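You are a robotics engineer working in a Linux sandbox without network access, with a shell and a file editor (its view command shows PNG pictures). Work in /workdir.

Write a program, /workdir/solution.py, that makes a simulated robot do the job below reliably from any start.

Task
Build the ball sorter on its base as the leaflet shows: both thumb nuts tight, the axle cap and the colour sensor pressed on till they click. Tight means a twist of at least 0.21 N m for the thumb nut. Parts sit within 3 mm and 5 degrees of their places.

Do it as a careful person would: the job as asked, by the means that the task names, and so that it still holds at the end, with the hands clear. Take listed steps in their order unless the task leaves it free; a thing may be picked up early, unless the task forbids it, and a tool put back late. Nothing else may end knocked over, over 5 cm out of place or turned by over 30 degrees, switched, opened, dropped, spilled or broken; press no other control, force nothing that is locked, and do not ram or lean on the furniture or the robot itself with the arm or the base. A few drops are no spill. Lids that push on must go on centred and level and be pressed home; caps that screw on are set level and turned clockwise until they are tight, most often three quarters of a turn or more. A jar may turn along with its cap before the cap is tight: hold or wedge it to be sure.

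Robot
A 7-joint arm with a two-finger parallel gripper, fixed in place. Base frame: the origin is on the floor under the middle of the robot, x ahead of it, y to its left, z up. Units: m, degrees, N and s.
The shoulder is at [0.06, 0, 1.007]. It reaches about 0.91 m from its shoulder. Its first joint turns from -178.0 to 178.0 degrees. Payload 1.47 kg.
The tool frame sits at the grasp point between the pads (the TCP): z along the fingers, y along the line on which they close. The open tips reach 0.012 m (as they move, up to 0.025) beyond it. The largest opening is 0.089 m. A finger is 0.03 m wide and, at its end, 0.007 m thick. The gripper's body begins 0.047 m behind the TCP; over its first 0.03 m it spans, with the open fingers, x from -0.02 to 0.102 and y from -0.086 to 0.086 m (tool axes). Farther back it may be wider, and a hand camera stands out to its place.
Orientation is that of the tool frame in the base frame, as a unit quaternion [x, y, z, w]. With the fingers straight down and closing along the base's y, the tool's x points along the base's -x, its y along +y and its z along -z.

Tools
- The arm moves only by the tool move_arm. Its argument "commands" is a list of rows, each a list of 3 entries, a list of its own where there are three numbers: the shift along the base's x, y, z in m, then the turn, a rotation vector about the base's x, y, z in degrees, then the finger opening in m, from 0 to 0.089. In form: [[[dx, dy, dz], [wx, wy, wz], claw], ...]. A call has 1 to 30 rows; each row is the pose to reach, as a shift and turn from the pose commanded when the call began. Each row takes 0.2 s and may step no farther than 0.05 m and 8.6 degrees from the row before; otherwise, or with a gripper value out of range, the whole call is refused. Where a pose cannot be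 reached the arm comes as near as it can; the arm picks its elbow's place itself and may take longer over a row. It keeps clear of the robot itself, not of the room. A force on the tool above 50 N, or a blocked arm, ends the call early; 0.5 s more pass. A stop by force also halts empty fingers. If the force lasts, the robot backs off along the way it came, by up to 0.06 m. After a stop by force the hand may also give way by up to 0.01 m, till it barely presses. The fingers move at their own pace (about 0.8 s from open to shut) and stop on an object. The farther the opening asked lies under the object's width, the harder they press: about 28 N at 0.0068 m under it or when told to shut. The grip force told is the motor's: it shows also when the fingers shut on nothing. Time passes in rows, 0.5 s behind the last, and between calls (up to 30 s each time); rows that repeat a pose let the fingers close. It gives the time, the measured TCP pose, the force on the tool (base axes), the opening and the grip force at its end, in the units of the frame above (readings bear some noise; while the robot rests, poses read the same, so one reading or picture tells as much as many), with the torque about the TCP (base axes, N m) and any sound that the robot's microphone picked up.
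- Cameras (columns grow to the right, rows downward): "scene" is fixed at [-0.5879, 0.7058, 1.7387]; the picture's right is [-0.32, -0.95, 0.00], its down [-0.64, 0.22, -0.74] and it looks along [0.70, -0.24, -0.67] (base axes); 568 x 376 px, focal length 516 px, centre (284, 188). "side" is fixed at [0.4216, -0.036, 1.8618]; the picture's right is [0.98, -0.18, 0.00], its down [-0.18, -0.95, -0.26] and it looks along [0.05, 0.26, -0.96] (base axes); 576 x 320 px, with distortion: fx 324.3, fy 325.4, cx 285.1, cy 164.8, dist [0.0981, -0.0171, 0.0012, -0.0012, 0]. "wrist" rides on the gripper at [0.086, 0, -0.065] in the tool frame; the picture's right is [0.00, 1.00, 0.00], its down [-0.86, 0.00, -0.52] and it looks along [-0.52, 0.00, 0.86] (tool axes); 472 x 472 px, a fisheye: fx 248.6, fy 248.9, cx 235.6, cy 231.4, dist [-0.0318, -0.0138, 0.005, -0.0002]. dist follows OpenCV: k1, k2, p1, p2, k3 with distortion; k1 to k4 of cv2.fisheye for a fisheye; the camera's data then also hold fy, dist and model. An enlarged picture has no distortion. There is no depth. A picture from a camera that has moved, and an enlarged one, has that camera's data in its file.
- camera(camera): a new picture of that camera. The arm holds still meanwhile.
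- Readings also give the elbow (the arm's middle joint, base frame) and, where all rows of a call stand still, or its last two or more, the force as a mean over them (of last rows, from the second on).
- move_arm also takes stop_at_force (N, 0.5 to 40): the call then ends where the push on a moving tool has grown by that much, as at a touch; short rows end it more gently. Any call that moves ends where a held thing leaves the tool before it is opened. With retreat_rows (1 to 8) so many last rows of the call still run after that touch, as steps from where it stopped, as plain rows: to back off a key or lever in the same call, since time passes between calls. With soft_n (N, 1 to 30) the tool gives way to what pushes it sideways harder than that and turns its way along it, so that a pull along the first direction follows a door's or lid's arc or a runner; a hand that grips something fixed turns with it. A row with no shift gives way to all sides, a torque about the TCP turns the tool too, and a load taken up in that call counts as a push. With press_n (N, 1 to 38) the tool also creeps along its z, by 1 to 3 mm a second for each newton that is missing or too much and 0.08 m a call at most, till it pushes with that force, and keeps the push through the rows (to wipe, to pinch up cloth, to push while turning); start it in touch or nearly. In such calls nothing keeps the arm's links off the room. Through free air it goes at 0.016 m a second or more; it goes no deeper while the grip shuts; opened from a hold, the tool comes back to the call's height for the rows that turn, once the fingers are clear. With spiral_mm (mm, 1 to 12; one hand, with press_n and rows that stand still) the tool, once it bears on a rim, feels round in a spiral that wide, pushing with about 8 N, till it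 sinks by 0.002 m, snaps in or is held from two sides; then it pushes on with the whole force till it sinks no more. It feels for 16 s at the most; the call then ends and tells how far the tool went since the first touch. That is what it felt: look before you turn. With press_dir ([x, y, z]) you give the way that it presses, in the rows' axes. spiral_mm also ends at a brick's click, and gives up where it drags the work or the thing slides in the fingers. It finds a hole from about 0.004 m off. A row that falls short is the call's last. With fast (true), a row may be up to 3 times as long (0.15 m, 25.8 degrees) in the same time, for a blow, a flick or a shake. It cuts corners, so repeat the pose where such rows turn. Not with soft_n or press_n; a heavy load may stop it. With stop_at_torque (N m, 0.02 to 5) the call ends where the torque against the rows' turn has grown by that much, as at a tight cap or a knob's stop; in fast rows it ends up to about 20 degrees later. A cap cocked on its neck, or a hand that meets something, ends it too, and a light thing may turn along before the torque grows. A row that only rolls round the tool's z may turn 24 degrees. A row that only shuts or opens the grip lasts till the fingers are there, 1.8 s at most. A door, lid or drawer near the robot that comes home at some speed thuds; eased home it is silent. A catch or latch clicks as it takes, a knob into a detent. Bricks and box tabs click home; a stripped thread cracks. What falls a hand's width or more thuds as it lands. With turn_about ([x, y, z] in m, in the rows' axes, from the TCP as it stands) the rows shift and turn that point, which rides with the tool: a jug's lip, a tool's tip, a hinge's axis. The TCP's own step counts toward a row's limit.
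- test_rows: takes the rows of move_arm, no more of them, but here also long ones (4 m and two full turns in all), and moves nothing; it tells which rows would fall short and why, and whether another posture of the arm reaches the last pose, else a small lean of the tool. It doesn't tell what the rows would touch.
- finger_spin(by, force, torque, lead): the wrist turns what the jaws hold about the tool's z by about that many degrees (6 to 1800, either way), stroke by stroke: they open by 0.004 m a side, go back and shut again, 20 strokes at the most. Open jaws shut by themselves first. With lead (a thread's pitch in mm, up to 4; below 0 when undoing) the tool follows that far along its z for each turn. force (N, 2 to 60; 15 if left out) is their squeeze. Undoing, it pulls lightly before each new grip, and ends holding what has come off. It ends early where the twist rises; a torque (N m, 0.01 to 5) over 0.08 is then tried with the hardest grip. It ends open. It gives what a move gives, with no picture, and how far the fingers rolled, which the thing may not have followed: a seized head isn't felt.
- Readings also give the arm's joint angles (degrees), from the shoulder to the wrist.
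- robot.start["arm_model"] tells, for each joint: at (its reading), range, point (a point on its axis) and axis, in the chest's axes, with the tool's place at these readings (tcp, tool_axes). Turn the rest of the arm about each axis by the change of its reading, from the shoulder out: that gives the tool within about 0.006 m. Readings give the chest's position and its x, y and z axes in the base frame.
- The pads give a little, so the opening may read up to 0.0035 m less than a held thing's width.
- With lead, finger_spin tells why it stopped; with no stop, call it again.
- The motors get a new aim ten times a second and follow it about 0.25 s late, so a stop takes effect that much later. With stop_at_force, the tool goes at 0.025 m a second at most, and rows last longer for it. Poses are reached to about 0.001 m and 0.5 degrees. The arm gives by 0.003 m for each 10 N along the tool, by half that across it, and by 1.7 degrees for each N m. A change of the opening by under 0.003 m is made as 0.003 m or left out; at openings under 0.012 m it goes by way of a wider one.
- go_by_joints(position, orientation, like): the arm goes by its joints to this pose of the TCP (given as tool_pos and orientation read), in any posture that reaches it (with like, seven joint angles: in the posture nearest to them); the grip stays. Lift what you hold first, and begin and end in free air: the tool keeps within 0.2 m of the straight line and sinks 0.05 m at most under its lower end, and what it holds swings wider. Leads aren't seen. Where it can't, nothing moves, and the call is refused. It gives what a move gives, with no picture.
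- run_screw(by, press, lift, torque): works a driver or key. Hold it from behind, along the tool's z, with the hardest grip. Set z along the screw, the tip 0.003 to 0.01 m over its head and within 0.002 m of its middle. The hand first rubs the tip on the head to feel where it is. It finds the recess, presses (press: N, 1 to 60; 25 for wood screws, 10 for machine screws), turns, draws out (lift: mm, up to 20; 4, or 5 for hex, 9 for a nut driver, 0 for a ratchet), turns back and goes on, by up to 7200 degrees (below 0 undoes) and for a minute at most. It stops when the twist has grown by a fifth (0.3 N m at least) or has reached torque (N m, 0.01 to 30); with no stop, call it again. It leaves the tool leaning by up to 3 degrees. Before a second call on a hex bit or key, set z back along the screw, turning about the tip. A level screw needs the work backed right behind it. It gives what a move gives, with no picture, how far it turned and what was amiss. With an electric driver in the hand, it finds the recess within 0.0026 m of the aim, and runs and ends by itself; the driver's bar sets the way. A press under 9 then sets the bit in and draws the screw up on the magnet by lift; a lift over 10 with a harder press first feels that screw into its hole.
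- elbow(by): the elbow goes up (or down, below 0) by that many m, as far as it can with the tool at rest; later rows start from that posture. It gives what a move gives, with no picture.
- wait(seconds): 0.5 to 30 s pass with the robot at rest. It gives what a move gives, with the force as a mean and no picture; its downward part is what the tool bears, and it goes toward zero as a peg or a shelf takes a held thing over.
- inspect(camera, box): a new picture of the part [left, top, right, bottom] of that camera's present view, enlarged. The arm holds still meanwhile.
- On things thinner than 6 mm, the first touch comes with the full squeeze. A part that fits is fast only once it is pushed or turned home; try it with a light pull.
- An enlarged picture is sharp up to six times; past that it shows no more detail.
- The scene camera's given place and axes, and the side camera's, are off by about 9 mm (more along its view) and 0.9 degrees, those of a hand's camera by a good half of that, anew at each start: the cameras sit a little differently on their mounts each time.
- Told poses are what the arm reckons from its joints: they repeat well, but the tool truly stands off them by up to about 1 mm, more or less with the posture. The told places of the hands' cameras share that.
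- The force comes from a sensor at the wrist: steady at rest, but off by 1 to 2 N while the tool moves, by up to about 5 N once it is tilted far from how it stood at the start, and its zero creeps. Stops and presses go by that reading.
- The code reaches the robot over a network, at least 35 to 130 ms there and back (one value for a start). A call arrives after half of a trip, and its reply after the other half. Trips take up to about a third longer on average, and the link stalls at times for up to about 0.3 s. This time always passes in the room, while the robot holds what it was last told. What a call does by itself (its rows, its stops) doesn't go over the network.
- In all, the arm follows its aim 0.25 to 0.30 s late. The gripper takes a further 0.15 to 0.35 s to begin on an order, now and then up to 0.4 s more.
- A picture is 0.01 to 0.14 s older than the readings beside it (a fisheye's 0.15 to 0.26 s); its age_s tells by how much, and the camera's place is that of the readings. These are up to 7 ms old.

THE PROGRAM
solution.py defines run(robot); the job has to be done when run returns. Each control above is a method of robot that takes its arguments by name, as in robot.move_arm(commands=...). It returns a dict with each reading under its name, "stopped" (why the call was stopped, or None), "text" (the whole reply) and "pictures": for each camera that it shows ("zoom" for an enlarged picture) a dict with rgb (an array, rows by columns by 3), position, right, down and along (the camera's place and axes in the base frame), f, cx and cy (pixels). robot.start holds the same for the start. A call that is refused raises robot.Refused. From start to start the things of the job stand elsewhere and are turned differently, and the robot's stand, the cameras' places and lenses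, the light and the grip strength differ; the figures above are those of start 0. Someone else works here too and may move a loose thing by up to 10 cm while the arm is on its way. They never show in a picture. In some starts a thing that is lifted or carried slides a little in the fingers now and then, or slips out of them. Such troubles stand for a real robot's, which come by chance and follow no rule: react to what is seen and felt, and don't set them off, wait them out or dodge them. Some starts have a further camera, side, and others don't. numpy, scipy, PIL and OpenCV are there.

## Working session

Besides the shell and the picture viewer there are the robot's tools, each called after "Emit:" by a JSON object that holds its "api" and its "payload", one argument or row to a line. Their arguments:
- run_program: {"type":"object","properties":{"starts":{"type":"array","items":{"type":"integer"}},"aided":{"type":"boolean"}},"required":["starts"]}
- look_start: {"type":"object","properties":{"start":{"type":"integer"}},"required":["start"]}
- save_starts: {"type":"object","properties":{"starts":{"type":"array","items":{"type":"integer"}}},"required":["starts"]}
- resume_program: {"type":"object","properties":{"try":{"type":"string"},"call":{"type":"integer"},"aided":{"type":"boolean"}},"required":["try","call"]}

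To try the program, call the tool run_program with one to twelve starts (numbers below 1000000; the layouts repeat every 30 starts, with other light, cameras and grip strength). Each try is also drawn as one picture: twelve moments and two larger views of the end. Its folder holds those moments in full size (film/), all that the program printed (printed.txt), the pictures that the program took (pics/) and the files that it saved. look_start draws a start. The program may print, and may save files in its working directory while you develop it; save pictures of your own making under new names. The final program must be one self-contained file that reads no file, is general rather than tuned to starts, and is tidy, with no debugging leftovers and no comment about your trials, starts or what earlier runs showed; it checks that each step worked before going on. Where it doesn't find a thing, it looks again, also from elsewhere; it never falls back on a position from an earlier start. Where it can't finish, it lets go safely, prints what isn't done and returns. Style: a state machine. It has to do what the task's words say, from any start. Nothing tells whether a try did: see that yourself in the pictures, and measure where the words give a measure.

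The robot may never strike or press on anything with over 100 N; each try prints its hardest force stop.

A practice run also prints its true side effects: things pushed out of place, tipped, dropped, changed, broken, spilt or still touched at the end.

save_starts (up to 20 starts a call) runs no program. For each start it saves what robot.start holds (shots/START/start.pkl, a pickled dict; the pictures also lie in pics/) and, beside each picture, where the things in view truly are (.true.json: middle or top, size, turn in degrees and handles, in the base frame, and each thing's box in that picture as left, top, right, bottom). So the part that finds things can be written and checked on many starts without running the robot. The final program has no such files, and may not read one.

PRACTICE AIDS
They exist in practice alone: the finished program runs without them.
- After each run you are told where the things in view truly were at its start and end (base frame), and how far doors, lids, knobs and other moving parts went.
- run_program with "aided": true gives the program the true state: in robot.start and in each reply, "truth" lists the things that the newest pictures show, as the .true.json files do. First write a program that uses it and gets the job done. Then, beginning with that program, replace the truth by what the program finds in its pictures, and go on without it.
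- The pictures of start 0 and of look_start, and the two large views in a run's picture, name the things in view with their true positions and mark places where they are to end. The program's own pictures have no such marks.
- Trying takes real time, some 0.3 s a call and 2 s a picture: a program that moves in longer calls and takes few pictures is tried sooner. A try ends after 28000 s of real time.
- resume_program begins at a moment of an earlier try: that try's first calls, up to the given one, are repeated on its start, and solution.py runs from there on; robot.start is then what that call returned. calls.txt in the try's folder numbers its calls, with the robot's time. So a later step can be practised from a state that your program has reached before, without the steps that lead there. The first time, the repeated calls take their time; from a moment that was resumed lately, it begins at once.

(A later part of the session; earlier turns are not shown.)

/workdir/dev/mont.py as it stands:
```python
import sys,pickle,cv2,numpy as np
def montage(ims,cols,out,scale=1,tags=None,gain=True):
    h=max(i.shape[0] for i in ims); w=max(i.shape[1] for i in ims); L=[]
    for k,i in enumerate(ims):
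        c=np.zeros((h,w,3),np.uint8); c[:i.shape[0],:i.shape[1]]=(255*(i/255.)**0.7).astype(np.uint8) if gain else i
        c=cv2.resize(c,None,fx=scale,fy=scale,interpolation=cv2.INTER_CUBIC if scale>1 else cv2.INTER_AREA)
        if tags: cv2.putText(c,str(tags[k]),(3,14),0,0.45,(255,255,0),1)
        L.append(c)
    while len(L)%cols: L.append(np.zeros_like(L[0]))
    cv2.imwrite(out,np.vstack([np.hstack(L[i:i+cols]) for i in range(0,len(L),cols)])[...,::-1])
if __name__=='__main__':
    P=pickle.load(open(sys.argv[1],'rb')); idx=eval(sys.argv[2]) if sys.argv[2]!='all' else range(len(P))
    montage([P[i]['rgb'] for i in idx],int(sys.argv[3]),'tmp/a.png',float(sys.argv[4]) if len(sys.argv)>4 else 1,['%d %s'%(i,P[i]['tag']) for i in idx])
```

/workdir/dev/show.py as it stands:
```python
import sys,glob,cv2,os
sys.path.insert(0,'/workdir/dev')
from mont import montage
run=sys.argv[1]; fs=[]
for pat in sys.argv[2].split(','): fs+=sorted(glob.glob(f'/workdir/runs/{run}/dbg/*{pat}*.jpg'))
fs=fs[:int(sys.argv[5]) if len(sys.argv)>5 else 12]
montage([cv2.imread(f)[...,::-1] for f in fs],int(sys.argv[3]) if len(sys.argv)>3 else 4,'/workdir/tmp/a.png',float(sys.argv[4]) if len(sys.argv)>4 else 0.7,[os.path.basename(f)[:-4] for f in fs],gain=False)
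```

View /workdir/runs/017_start18/film.png

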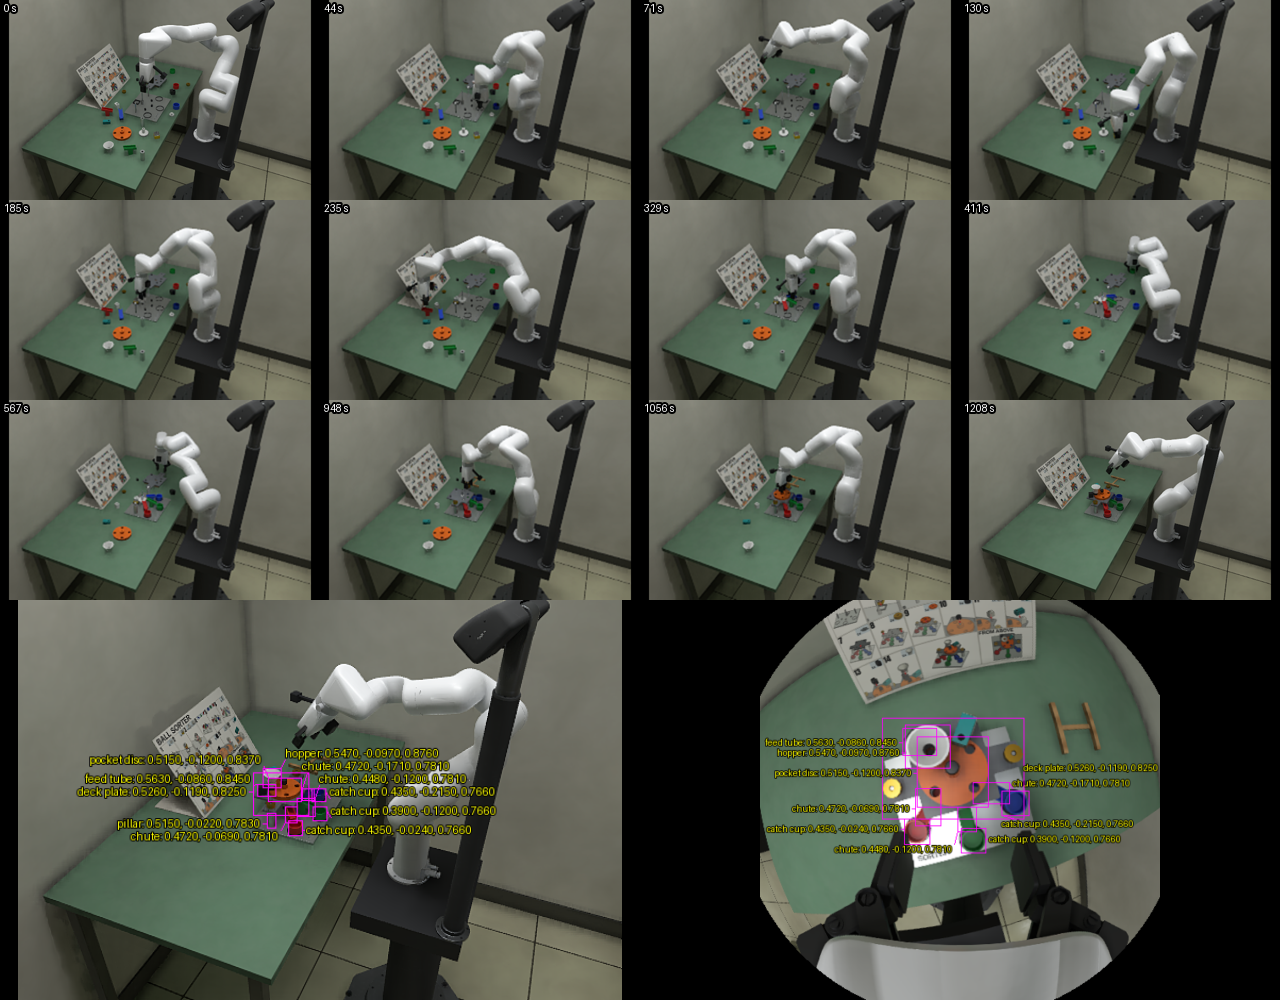

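```bash
cd /workdir; grep -A16 'press left' runs/017_start18/log.txt | grep -v '^tool_pos\|^orientation\|^joint\|^elbow\|^chest\|^gripper_f' | cut -c1-330; grep -A16 'spin left' runs/017_start18/log.txt | sed -n '1,52p' | grep -v '^tool_pos\|^orientation\|^elbow\|^chest\|^gripper_f' | cut -c1-250; python3 dev/show.py 017_start18 axlecap_held,axlecap_verify,coloursensor_held,coloursensor_verify,hopper_verify,thumbnut_verify,redcup_held,deckplate_held 3 0.8 9
```

```text
 1058 axle cap: press left -5.0 time: 1058.2
wrist_force: [-11.1, 1.9, 29.6]
mean force: [-9.41, 1.41, 23.15]
ft_torque: [0.06, 0.35, 0.02]
gripper_width: 0.0196
 1062 axle cap: base (0.1 0.1 0.3 | 0.0 0.0 -0.0) sup 0.77
 1062 axle cap: verify (-0.1 -0.5 0.0 | 0.0 0.0 0.0) sup 0.49
 1070 sensor bracket: at [ 0.6596 -0.0372  0.7596] yaw 151.9 [('sensor bracket', 0.66)]
 1075 sensor bracket: grasp cost 1.6 lean 0 pre (-0.2 0.0 0.0 | 0.0 0.0 0.0) sup 0.80
--
 1126 colour sensor: press left 5.7 time: 1126.4
wrist_force: [-13.5, 5.5, 29.1]
mean force: [-12.11, 4.47, 24.89]
ft_torque: [0.15, 0.47, -0.01]
gripper_width: 0.022
 1130 colour sensor: base (-0.2 -0.0 0.1 | 0.0 0.0 -0.0) sup 0.70
 1130 colour sensor: verify (0.9 -0.4 0.0 | 0.0 0.0 -0.3) sup 0.80
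 1139 feed tube: at [ 0.3716 -0.3177  0.7626] yaw 133.7 [('feed tube', 0.65)]
 1144 feed tube: grasp cost 0.4 lean 0 pre (-0.1 0.1 0.0 | 0.0 0.0 -0.0) sup 0.83
  692 thumb nut: spin left 3.5 time: 692.0
wrist_force: [0.5, -0.5, 0.1]
mean force: [0.44, -0.5, 0.05]
ft_torque: [0.09, 0.08, 0.01]
gripper_width: 0.0444
joint angles: [13.4, 6.6, -16.3, 129.0, 2.7, 44.9, 155.9]
fingers rolled: 1060.0
strokes: 7
  754 thumb nut: spin left 0.9 time: 754.4
wrist_force: [0.4, -0.5, 0.0]
mean force: [0.53, -0.65, 0.13]
ft_torque: [0.08, 0.06, 0.01]
gripper_width: 0.0444
joint angles: [9.4, 6.5, -12.4, 129.7, 2.6, 43.7, 156.0]
fingers rolled: 900.0
strokes: 6
  789 thumb nut: spin left 0.8 time: 789.1
wrist_force: [0.4, -0.1, 0.2]
mean force: [0.33, -0.07, 0.11]
ft_torque: [0.02, 0.07, 0.0]
gripper_width: 0.0444
joint angles: [0.9, 6.4, -3.8, 129.5, 0.9, 44.0, 24.4]
fingers rolled: 205.0
strokes: 4
stopped: the twist at the wrist rose to the torque asked for
  792 thumb nut: base (-0.2 -0.0 -0.3 | 0.0 0.0 0.1) sup 0.70
  792 thumb nut: verify (-0.0 -0.2 0.0 | 0.0 0.0 0.0) sup 0.74
--
  886 thumb nut: spin left 2.4 time: 886.1
wrist_force: [0.3, -0.5, 0.3]
mean force: [0.84, -0.86, 0.02]
ft_torque: [0.08, 0.06, 0.01]
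```

View /workdir/tmp/a.png

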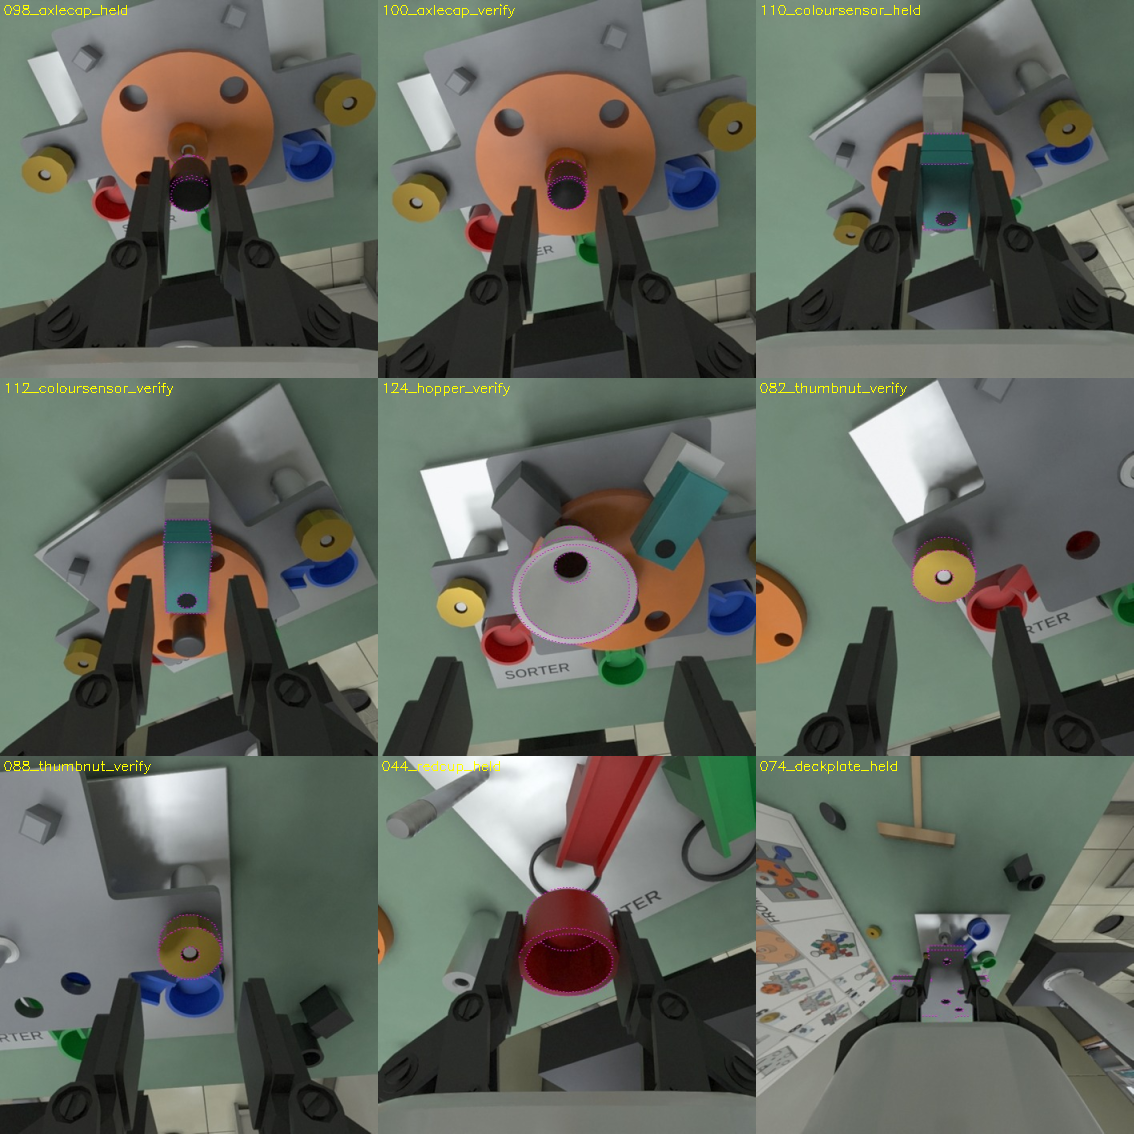

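```bash
cd /workdir && wc -l dev/*.py && ls runs | tail -30
```

```text
  171 dev/arm.py
   20 dev/build.py
   33 dev/dbg.py
    8 dev/ed.py
  135 dev/find.py
  219 dev/geo.py
  259 dev/job.py
  154 dev/kit.py
   18 dev/load.py
   45 dev/measure.py
   13 dev/mont.py
   90 dev/plan.py
  137 dev/room.py
    7 dev/show.py
  180 dev/sight.py
   14 dev/x1.py
   28 dev/x2.py
    9 dev/x3.py
   22 dev/x4.py
   27 dev/x5.py
   22 dev/x6.py
   22 dev/x7.py
   68 dev/xlib.py
 1701 total
002_start1
004_start1
005_start1
006_start1
007_start1
008_start1
009_start1
010_start1
011_start1
012_start1
013_start18
013_start7
014_start10
014_start13
014_start17
014_start22
014_start26
014_start28
015_start13
016_start13
017_start13
017_start18
```

```bash
cd /workdir && cat dev/geo.py dev/kit.py
```

```text
import cv2
import numpy as np
from scipy.optimize import least_squares, linear_sum_assignment
from scipy.spatial.transform import Rotation

MM = 0.001


def pose(shift=(0, 0, 0), yaw=0.0, turn=None):
    T = np.eye(4)
    T[:3, :3] = Rotation.from_rotvec((0, 0, yaw) if turn is None else turn, degrees=True).as_matrix()
    T[:3, 3] = shift
    return T


def apply(T, points):
    return np.asarray(points, float) @ T[:3, :3].T + T[:3, 3]


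def inverse(T):
    return np.linalg.inv(T)


def unit(v):
    return v / (np.linalg.norm(v, axis=-1, keepdims=True) + 1e-12)


class Shape:
    """A triangle mesh that knows the two face normals at each of its edges."""

    def __init__(self, points, faces, edges, normals):
        self.points, self.faces, self.edges, self.normals = points, faces, edges, normals
        self.sharp = np.sum(normals[:, 0] * normals[:, 1], axis=1) < 0.88
        self.clouds = {}

    def __add__(self, other):
        n = len(self.points)
        return Shape(np.vstack([self.points, other.points]), np.vstack([self.faces, other.faces + n]),
                     np.vstack([self.edges, other.edges + n]), np.vstack([self.normals, other.normals]))

    def moved(self, T):
        return Shape(apply(T, self.points), self.faces, self.edges, self.normals @ T[:3, :3].T)

    def at(self, x=0.0, y=0.0, z=0.0, yaw=0.0):
        return self.moved(pose(np.array([x, y, z]) * MM, yaw))

    def turned(self, yaw):
        return self.at(yaw=yaw)

    def triangles(self, T):
        return apply(T, self.points)[self.faces]

    def cloud(self, spacing=0.002):
        """Points all over the surface."""
        if spacing not in self.clouds:
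            patches = []
            for corners in self.points[self.faces]:
                lengths = np.linalg.norm(np.roll(corners, 1, 0) - np.roll(corners, 2, 0), axis=1)
                a, b, c = np.roll(corners, -lengths.argmin(), 0)
                s, t = (np.linspace(0, 1, int(n / spacing) + 2) for n in (lengths.max(), lengths.min()))
                patches.append((a + s[:, None, None] * (b - a + t[:, None] * (c - b))).reshape(-1, 3))
            points = np.vstack(patches)
            cells = np.round(points / spacing * 2).astype(np.int64) @ (1, 1 << 20, 1 << 40)
            self.clouds[spacing] = points[np.unique(cells, return_index=True)[1]]
        return self.clouds[spacing]


def loft(rings, hollow=False):
    """Skins counter-clockwise rings (mm) from the bottom up; a hollow body returns to its first ring."""
    m, n = len(rings), len(rings[0])
    points, faces = np.vstack(rings) * MM, []
    for r in range(m if hollow else m - 1):
        a, b = r * n, (r + 1) % m * n
        for i in range(n):
            j = (i + 1) % n
            faces += [(a + i, a + j, b + j), (a + i, b + j, b + i)]
    if not hollow:
        cap = [f for i in range(n // 2 - 1) for f in ((i, i + 1, n - 2 - i), (i, n - 2 - i, n - 1 - i))]
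        faces += [f[::-1] for f in cap] + [tuple(k + (m - 1) * n for k in f) for f in cap]
    faces = np.array(faces)
    corner = points[faces]
    normal = np.cross(corner[:, 1] - corner[:, 0], corner[:, 2] - corner[:, 0])
    if not hollow:
        ends = normal[-2 * len(cap):].reshape(2, -1, 3)
        ends[:] = ends.sum(axis=1, keepdims=True)
    normal = unit(normal)
    sides = {}
    for face, nrm in zip(faces.tolist(), normal):
        for k in range(3):
            sides.setdefault(tuple(sorted((face[k], face[k - 1]))), []).append(nrm)
    edges = [e for e, s in sides.items() if len(s) == 2 and s[0] @ s[1] < 0.9995]
    return Shape(points, faces, np.array(edges), np.array([sides[e] for e in edges]))


def circle(radius, z, n=36):
    a = np.arange(n) * 2 * np.pi / n
    return np.stack([radius * np.cos(a), radius * np.sin(a), np.full(n, float(z))], axis=1)


def rectangle(length, width, z):
    return np.array([(sx * length / 2, sy * width / 2, z) for sx, sy in ((1, -1), (1, 1), (-1, 1), (-1, -1))], float)


def lathe(profile, hollow=False, n=36):
    return loft([circle(r, z, n) for r, z in profile], hollow)


def tube(outer, inner, z0, z1, n=36):
    return lathe([(outer, z0), (outer, z1), (inner, z1), (inner, z0)], True, n)


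def block(length, width, z0, z1):
    return loft([rectangle(length, width, z0), rectangle(length, width, z1)])


def peg(side, z0, z1, chamfer):
    tip = side - 2 * chamfer
    return loft([rectangle(side, side, z0), rectangle(side, side, z1 - chamfer), rectangle(tip, tip, z1)])


def mark(ring):
    """A flat outline on an upward face, such as the mouth of a hole."""
    n = len(ring)
    return Shape(ring * MM, np.zeros((0, 3), int), np.array([(i, (i + 1) % n) for i in range(n)]),
                 np.tile([[0, 0, 1.0], [0, 0, 0]], (n, 1, 1)))


class Picture:
    """A picture without distortion; `told` is the camera's pose as the robot gives it."""

    def __init__(self, data):
        self.rgb = data["rgb"]
        self.f, self.centre = data["f"], np.array([data["cx"], data["cy"]]) - 0.5
        self.size = np.array(self.rgb.shape[1::-1])
        self.told = pose(data["position"])
        self.told[:3, :3] = Rotation.from_matrix(np.stack([data["right"], data["down"], data["along"]], 1)).as_matrix()
        self.camera = self.told
        self.tone = cv2.GaussianBlur(np.log(self.rgb.astype(np.float32) + 40), (0, 0), 0.9)
        self.tool, self.blockers, self.maps = None, [], {}

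    def pixels(self, local):
        return local[..., :2] / np.maximum(local[..., 2:], 1e-3) * self.f + self.centre

    def project(self, points):
        return self.pixels(apply(inverse(self.camera), points))

    def rays(self, uv):
        uv = np.asarray(uv, float)
        return np.concatenate([(uv - self.centre) / self.f, np.ones(uv.shape[:-1] + (1,))], -1) @ self.camera[:3, :3].T

    def on_plane(self, uv, z):
        ray = self.rays(uv)
        return self.camera[:3, 3] + ray * (z - self.camera[2, 3]) / np.minimum(ray[..., 2:], -1e-3)

    def hidden(self, local, triangles):
        """Tells which points lie behind any of the triangles (all in the camera's frame)."""
        normal = np.cross(triangles[:, 1] - triangles[:, 0], triangles[:, 2] - triangles[:, 0])
        reach = np.sum(normal * triangles[:, 0], axis=1)
        flat, uv = self.pixels(triangles), self.pixels(local)
        use = (reach < 0) & (flat.max(1) > uv.min(0)).all(1) & (flat.min(1) < uv.max(0)).all(1)
        triangles, normal, reach = triangles[use], normal[use], reach[use]
        inside = np.ones((len(local), len(triangles)), bool)
        for k in range(3):
            inside &= local @ np.cross(triangles[:, k - 1], triangles[:, k]).T <= 0
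        return (inside & ((local * (1 - 0.0006 / local[:, 2:])) @ normal.T < reach)).any(1)

    def outline(self, shape, T, spacing):
        """Samples the visible edges of a shape: which edge, where on it, the pixel and the edge's normal there."""
        to_camera = inverse(self.camera)
        V = apply(to_camera @ T, shape.points)
        a, b = V[shape.edges[:, 0]], V[shape.edges[:, 1]]
        front = np.einsum("eki,ei->ek", shape.normals @ (to_camera @ T)[:3, :3].T, a + b) < 0
        rim = front[:, 0] != front[:, 1]
        shown = np.flatnonzero((rim | (shape.sharp & front.any(1))) & (a[:, 2] > 0.02) & (b[:, 2] > 0.02))
        run = self.pixels(b[shown]) - self.pixels(a[shown])
        length = np.linalg.norm(run, axis=1) + 1e-9
        ends = np.cumsum(length)
        spot = np.arange(spacing / 2, ends[-1] if len(ends) else 0, spacing)
        k = np.searchsorted(ends, spot)
        edge, t = shown[k], 1 - (ends[k] - spot) / length[k]
        local = a[edge] + (b[edge] - a[edge]) * t[:, None]
        uv, normal = self.pixels(local), unit(run[k])[:, ::-1] * (1, -1)
        keep = np.flatnonzero(((uv > 3) & (uv < self.size - 4)).all(1))
        if len(keep):
            triangles = [V[shape.faces]] + [apply(to_camera, tri) for tri in self.blockers]
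            keep = keep[~self.hidden(local[keep], np.vstack(triangles))]
        return edge[keep], t[keep], uv[keep], normal[keep]

    def slopes(self, uv, normal, reach):
        """The change of colour across each sample, at whole pixels up to `reach` on either side."""
        if not len(uv):
            return np.zeros((0, 2 * reach + 3))
        steps = np.arange(-reach - 2, reach + 3)[None, :, None]
        profile = 0
        for side in (-2, 0, 2):
            at = ((uv + side * normal[:, ::-1] * (1, -1))[:, None] + steps * normal[:, None]).astype(np.float32)
            profile = profile + cv2.remap(self.tone, at[..., 0], at[..., 1], cv2.INTER_LINEAR,
                                          borderMode=cv2.BORDER_REPLICATE) / 3
        change = profile[:, 2:] - profile[:, :-2]
        grey = change.mean(2, keepdims=True)
        return np.sqrt(grey[..., 0] ** 2 + 3 * np.mean((change - grey) ** 2, axis=2))

    def match(self, uv, normal, reach):
        """Finds the likeliest picture edge across each sample: its offset and a weight."""
        slope = self.slopes(uv, normal, reach)
        mid = slope[:, 1:-1]
        offsets = np.arange(-reach, reach + 1)
        strength = np.where((mid >= slope[:, :-2]) & (mid > slope[:, 2:]), mid ** 2 / (mid ** 2 + 0.05 ** 2), 0)
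        best = np.argmax(strength * np.exp(-(offsets / (reach + 0.5)) ** 2), axis=1)
        rows = np.arange(len(uv))
        left, top, right = (slope[rows, best + k] for k in range(3))
        fine = np.clip((left - right) / (2 * np.minimum(left - 2 * top + right, -1e-6)), -0.5, 0.5)
        offset, weight = offsets[best] + fine, strength[rows, best]
        if reach <= 4:
            gap = (uv + offset[:, None] * normal)[:, None] - uv[None]
            across = np.abs(np.sum(gap * normal[None], axis=2))
            rival = (np.sum(gap ** 2, axis=2) - across ** 2 < 9) & (np.abs(normal @ normal.T) > 0.9)
            weight[(rival & (across < np.abs(offset)[:, None] - 0.6)).any(1)] = 0
        return offset, weight
from dataclasses import dataclass
from geo import *


def gear(teeth, tip, root, hub, bore, height, plain=False):
    """A spur gear with a tooth on its x axis; `plain` leaves the teeth out."""
    top = lathe([(hub, 10), (hub, height - 1), (hub - 1, height), (bore, height), (bore, 10)], True, 24)
    if plain:
        return lathe([((tip + root) / 2, 0), ((tip + root) / 2, 10)]) + top
    a = ((np.arange(teeth)[:, None] + (-0.325, -0.12, 0.12, 0.325)) * 2 * np.pi / teeth).ravel()
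    xy = np.tile([root, tip, tip, root], teeth)[:, None] * np.stack([np.cos(a), np.sin(a)], axis=1)
    n = 4 * teeth
    return loft([np.c_[xy, np.zeros(n)], np.c_[xy, np.full(n, 10)], circle(bore, 10, n), circle(bore, 0, n)], True) + top


def chute():
    """A trough that falls toward +x, on a square post."""
    def floor(x):
        return 37.0 - 0.24 * x
    section = [(-12, 12.8), (-12, 0), (12, 0), (12, 12.8), (9, 12.8), (9, 3), (-9, 3), (-9, 12.8)]
    section = section[7:] + section[:7]
    top = rectangle(24, 24, 0)
    top[:, 2] = floor(top[:, 0]) + 1
    return (loft([np.array([(x, y, floor(x) + z) for y, z in section]) for x in (-33.5, 33.5)])
            + loft([rectangle(24, 24, 0), top]))


def deck():
    half = [(62, -62), (62, -22), (116, -22), (116, 22), (62, 22), (62, 82)]
    rim = np.array(half + [(-x, y) for x, y in half[::-1]], float)
    shape = loft([np.c_[rim, np.zeros(12)], np.c_[rim, np.full(12, 8)]]) + mark(circle(8.6, 8, 24))
    for angle in (-50, 0, 50):
        shape += mark(circle(8.1, 8, 24)).at(y=-42).turned(angle)
    for side in (-1, 1):
        shape += mark(circle(4.4, 8, 24)).at(x=98 * side) + peg(10, 8, 23, 1.2).at(y=76).turned(35 * side)
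    return shape


def disc():
    shape = lathe([(54, 0), (54, 14), (12, 14), (12, 28), (4.3, 28), (4.3, 0)], True, 60)
    for angle in range(0, 360, 90):
        shape += mark(circle(8.3, 14, 24)).at(x=42).turned(angle)
    return shape


def motor():
    def body(z):
        corner = np.array([(16, 14.6, z), (14.6, 16, z)])
        return np.vstack([apply(pose(yaw=a), corner) for a in range(0, 360, 90)])
    return (loft([body(0.5), body(21.5)]) + block(30.3, 30.3, 21.5, 27.7) + mark(circle(6, 28.5, 24))
            + lathe([(3, 28), (3, 45.3), (2.3, 46)], n=16))


def base():
    shape = block(255, 224, -10, 0).at(y=-42.4)
    for angle in (-50, 0, 50):
        shape += (tube(25.4, 22.7, 0, 5).at(y=-125) + peg(10, 0, 15, 1.2).at(y=-68)).turned(angle)
    shape += loft([rectangle(39, 39, 0), rectangle(39, 39, 8), rectangle(33, 33, 8), rectangle(33, 33, 0)], True).at(y=42)
    shape += lathe([(8, 0), (8, 28.7), (4, 28.7), (4, 99), (3, 99), (3, 108), (2, 109)], n=20)
    for side in (-1, 1):
        shape += lathe([(4, 0), (4, 85.5)], n=20).at(x=98 * side)
    return shape


def feed_tube():
    return block(29, 22, 0, 30).at(x=3.5) + tube(12, 8.7, 17, 46, 28).at(x=34) + block(5, 10, 18, 28).at(x=20.3)


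@dataclass
class Grip:
    """Where the pads may close, in mm: at x, between two heights, along `across` (None: any direction)."""
    width: float
    low: float
    high: float
    across: float = None
    x: float = 0.0
    cost: float = 0.0


@dataclass(eq=False)
class Kind:
    """A sort of part. Its frame sits at the foot of its bore or socket; it looks alike every `period` degrees."""
    name: str
    colour: str
    shape: Shape
    period: float
    grips: list
    rough: Shape = None

    def __post_init__(self):
        self.toothed, self.round = self.rough is not None, self.period < 90
        self.rough = self.rough or self.shape
        low, high = self.shape.points.min(0), self.shape.points.max(0)
        self.middle, self.size = (low + high) / 2, high - low


ROUND = 0
BASE_HEIGHT = 0.012
BASE = base()
LEAFLET = block(420, 297, -3, 0).at(y=148.5).moved(pose((0, 0, 0.002), turn=(60, 0, 0)))
COLOURS = {"red": -50, "green": 0, "blue": 50}

MOTOR = Kind("motor", "mixed", motor(), 90, [Grip(32, 10.5, 27, 0), Grip(32, 10.5, 27, 90)])
LARGE_GEAR = Kind("large gear", "white", gear(44, 28.5, 26, 8, 4.3, 42), 360 / 44, [Grip(16, 21, 41)],
                  gear(44, 28.5, 26, 8, 4.3, 42, plain=True))
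SMALL_GEAR = Kind("small gear", "white", gear(24, 16.1, 13.5, 7.5, 3.3, 20), 360 / 24, [Grip(15, 11.5, 19)],
                  gear(24, 16.1, 13.5, 7.5, 3.3, 20, plain=True))
CHUTES = {c: Kind(c + " chute", c, chute(), 360, [Grip(24, 22, 48, 90)]) for c in COLOURS}
CUPS = {c: Kind(c + " cup", c, lathe([(22, 0), (22, 28), (19, 28), (19, 3)]), ROUND, [Grip(44, 9, 28)]) for c in COLOURS}
PILLAR = Kind("pillar", "grey", lathe([(12, 0), (12, 62), (5.7, 62), (4.5, 60.8), (4.5, 0)], True, 28), ROUND,
              [Grip(23.5, 38, 62)])
DECK = Kind("deck plate", "grey", deck(), 360,
            [Grip(44, 0, 8, 90, side * x, (x - 82) / 10) for side in (-1, 1) for x in (82, 90, 100)])
NUT = Kind("thumb nut", "yellow", lathe([(8.5, 0), (8.5, 6)], n=20) + tube(15, 4.3, 6, 18, 24), ROUND, [Grip(29.6, 6, 18)])
DISC = Kind("pocket disc", "orange", disc(), 90, [Grip(24, 15.5, 28)])
CAP = Kind("axle cap", "black", lathe([(10, 0), (10, 16.5), (9, 17.5)], n=28), ROUND, [Grip(20, 4, 17)])
BRACKET = Kind("sensor bracket", "white", block(29, 22, 0, 30).at(x=3.5) + peg(10, 30, 40, 1.2).at(x=9), 360,
               [Grip(22, 10, 30, 90, 3.5), Grip(29, 10, 30, 0, 3.5, 0.5)])
SENSOR = Kind("colour sensor", "teal", block(45, 22, 0, 20).at(x=11.5) + mark(circle(5, 20, 20)).at(x=25), 360,
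              [Grip(22, 4, 20, 90, 4), Grip(45, 4, 20, 0, 11.5, 1.0)])
FEED = Kind("feed tube", "black", feed_tube(), 360, [Grip(22, 10, 30, 90, 1), Grip(24, 32, 46, None, 34, 2.0)])
HOPPER = Kind("hopper", "white", lathe([(15.5, 0), (15.5, 16), (28, 42), (24.7, 42), (8.9, 16), (8.9, 0)], True), ROUND,
              [Grip(55, 28, 42)])


@dataclass(eq=False)
class Step:
    """One part to fit: its place (mm, degrees) on the part of an earlier step, or on the base."""
    kind: Kind
    place: np.ndarray
    carrier: Kind = None
    finish: str = None


def seat(x=0.0, y=0.0, z=0.0, yaw=0.0, turn=0.0):
    return pose(yaw=turn) @ pose(np.array([x, y, z]) * MM, yaw)


STEPS = [
    Step(MOTOR, seat(y=41.7)),
    Step(LARGE_GEAR, seat(z=29)),
    Step(SMALL_GEAR, seat(z=29), MOTOR),
    *[Step(CHUTES[c], seat(y=-68, yaw=-90, turn=angle)) for c, angle in COLOURS.items()],
    *[Step(CUPS[c], seat(y=-125, turn=angle)) for c, angle in COLOURS.items()],
    *[Step(PILLAR, seat(x=x)) for x in (-98, 98)],
    Step(DECK, seat(z=62)),
    *[Step(NUT, seat(x=x, z=70), finish="screw") for x in (-98, 98)],
    Step(DISC, seat(z=70.5, yaw=35)),
    Step(CAP, seat(z=99), finish="click"),
    Step(BRACKET, seat(y=76, z=8, yaw=-90, turn=-35), DECK),
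    Step(SENSOR, seat(x=9, z=30), BRACKET, "click"),
    Step(FEED, seat(y=76, z=8, yaw=-90, turn=35), DECK),
    Step(HOPPER, seat(x=34, z=32), FEED),
]
```

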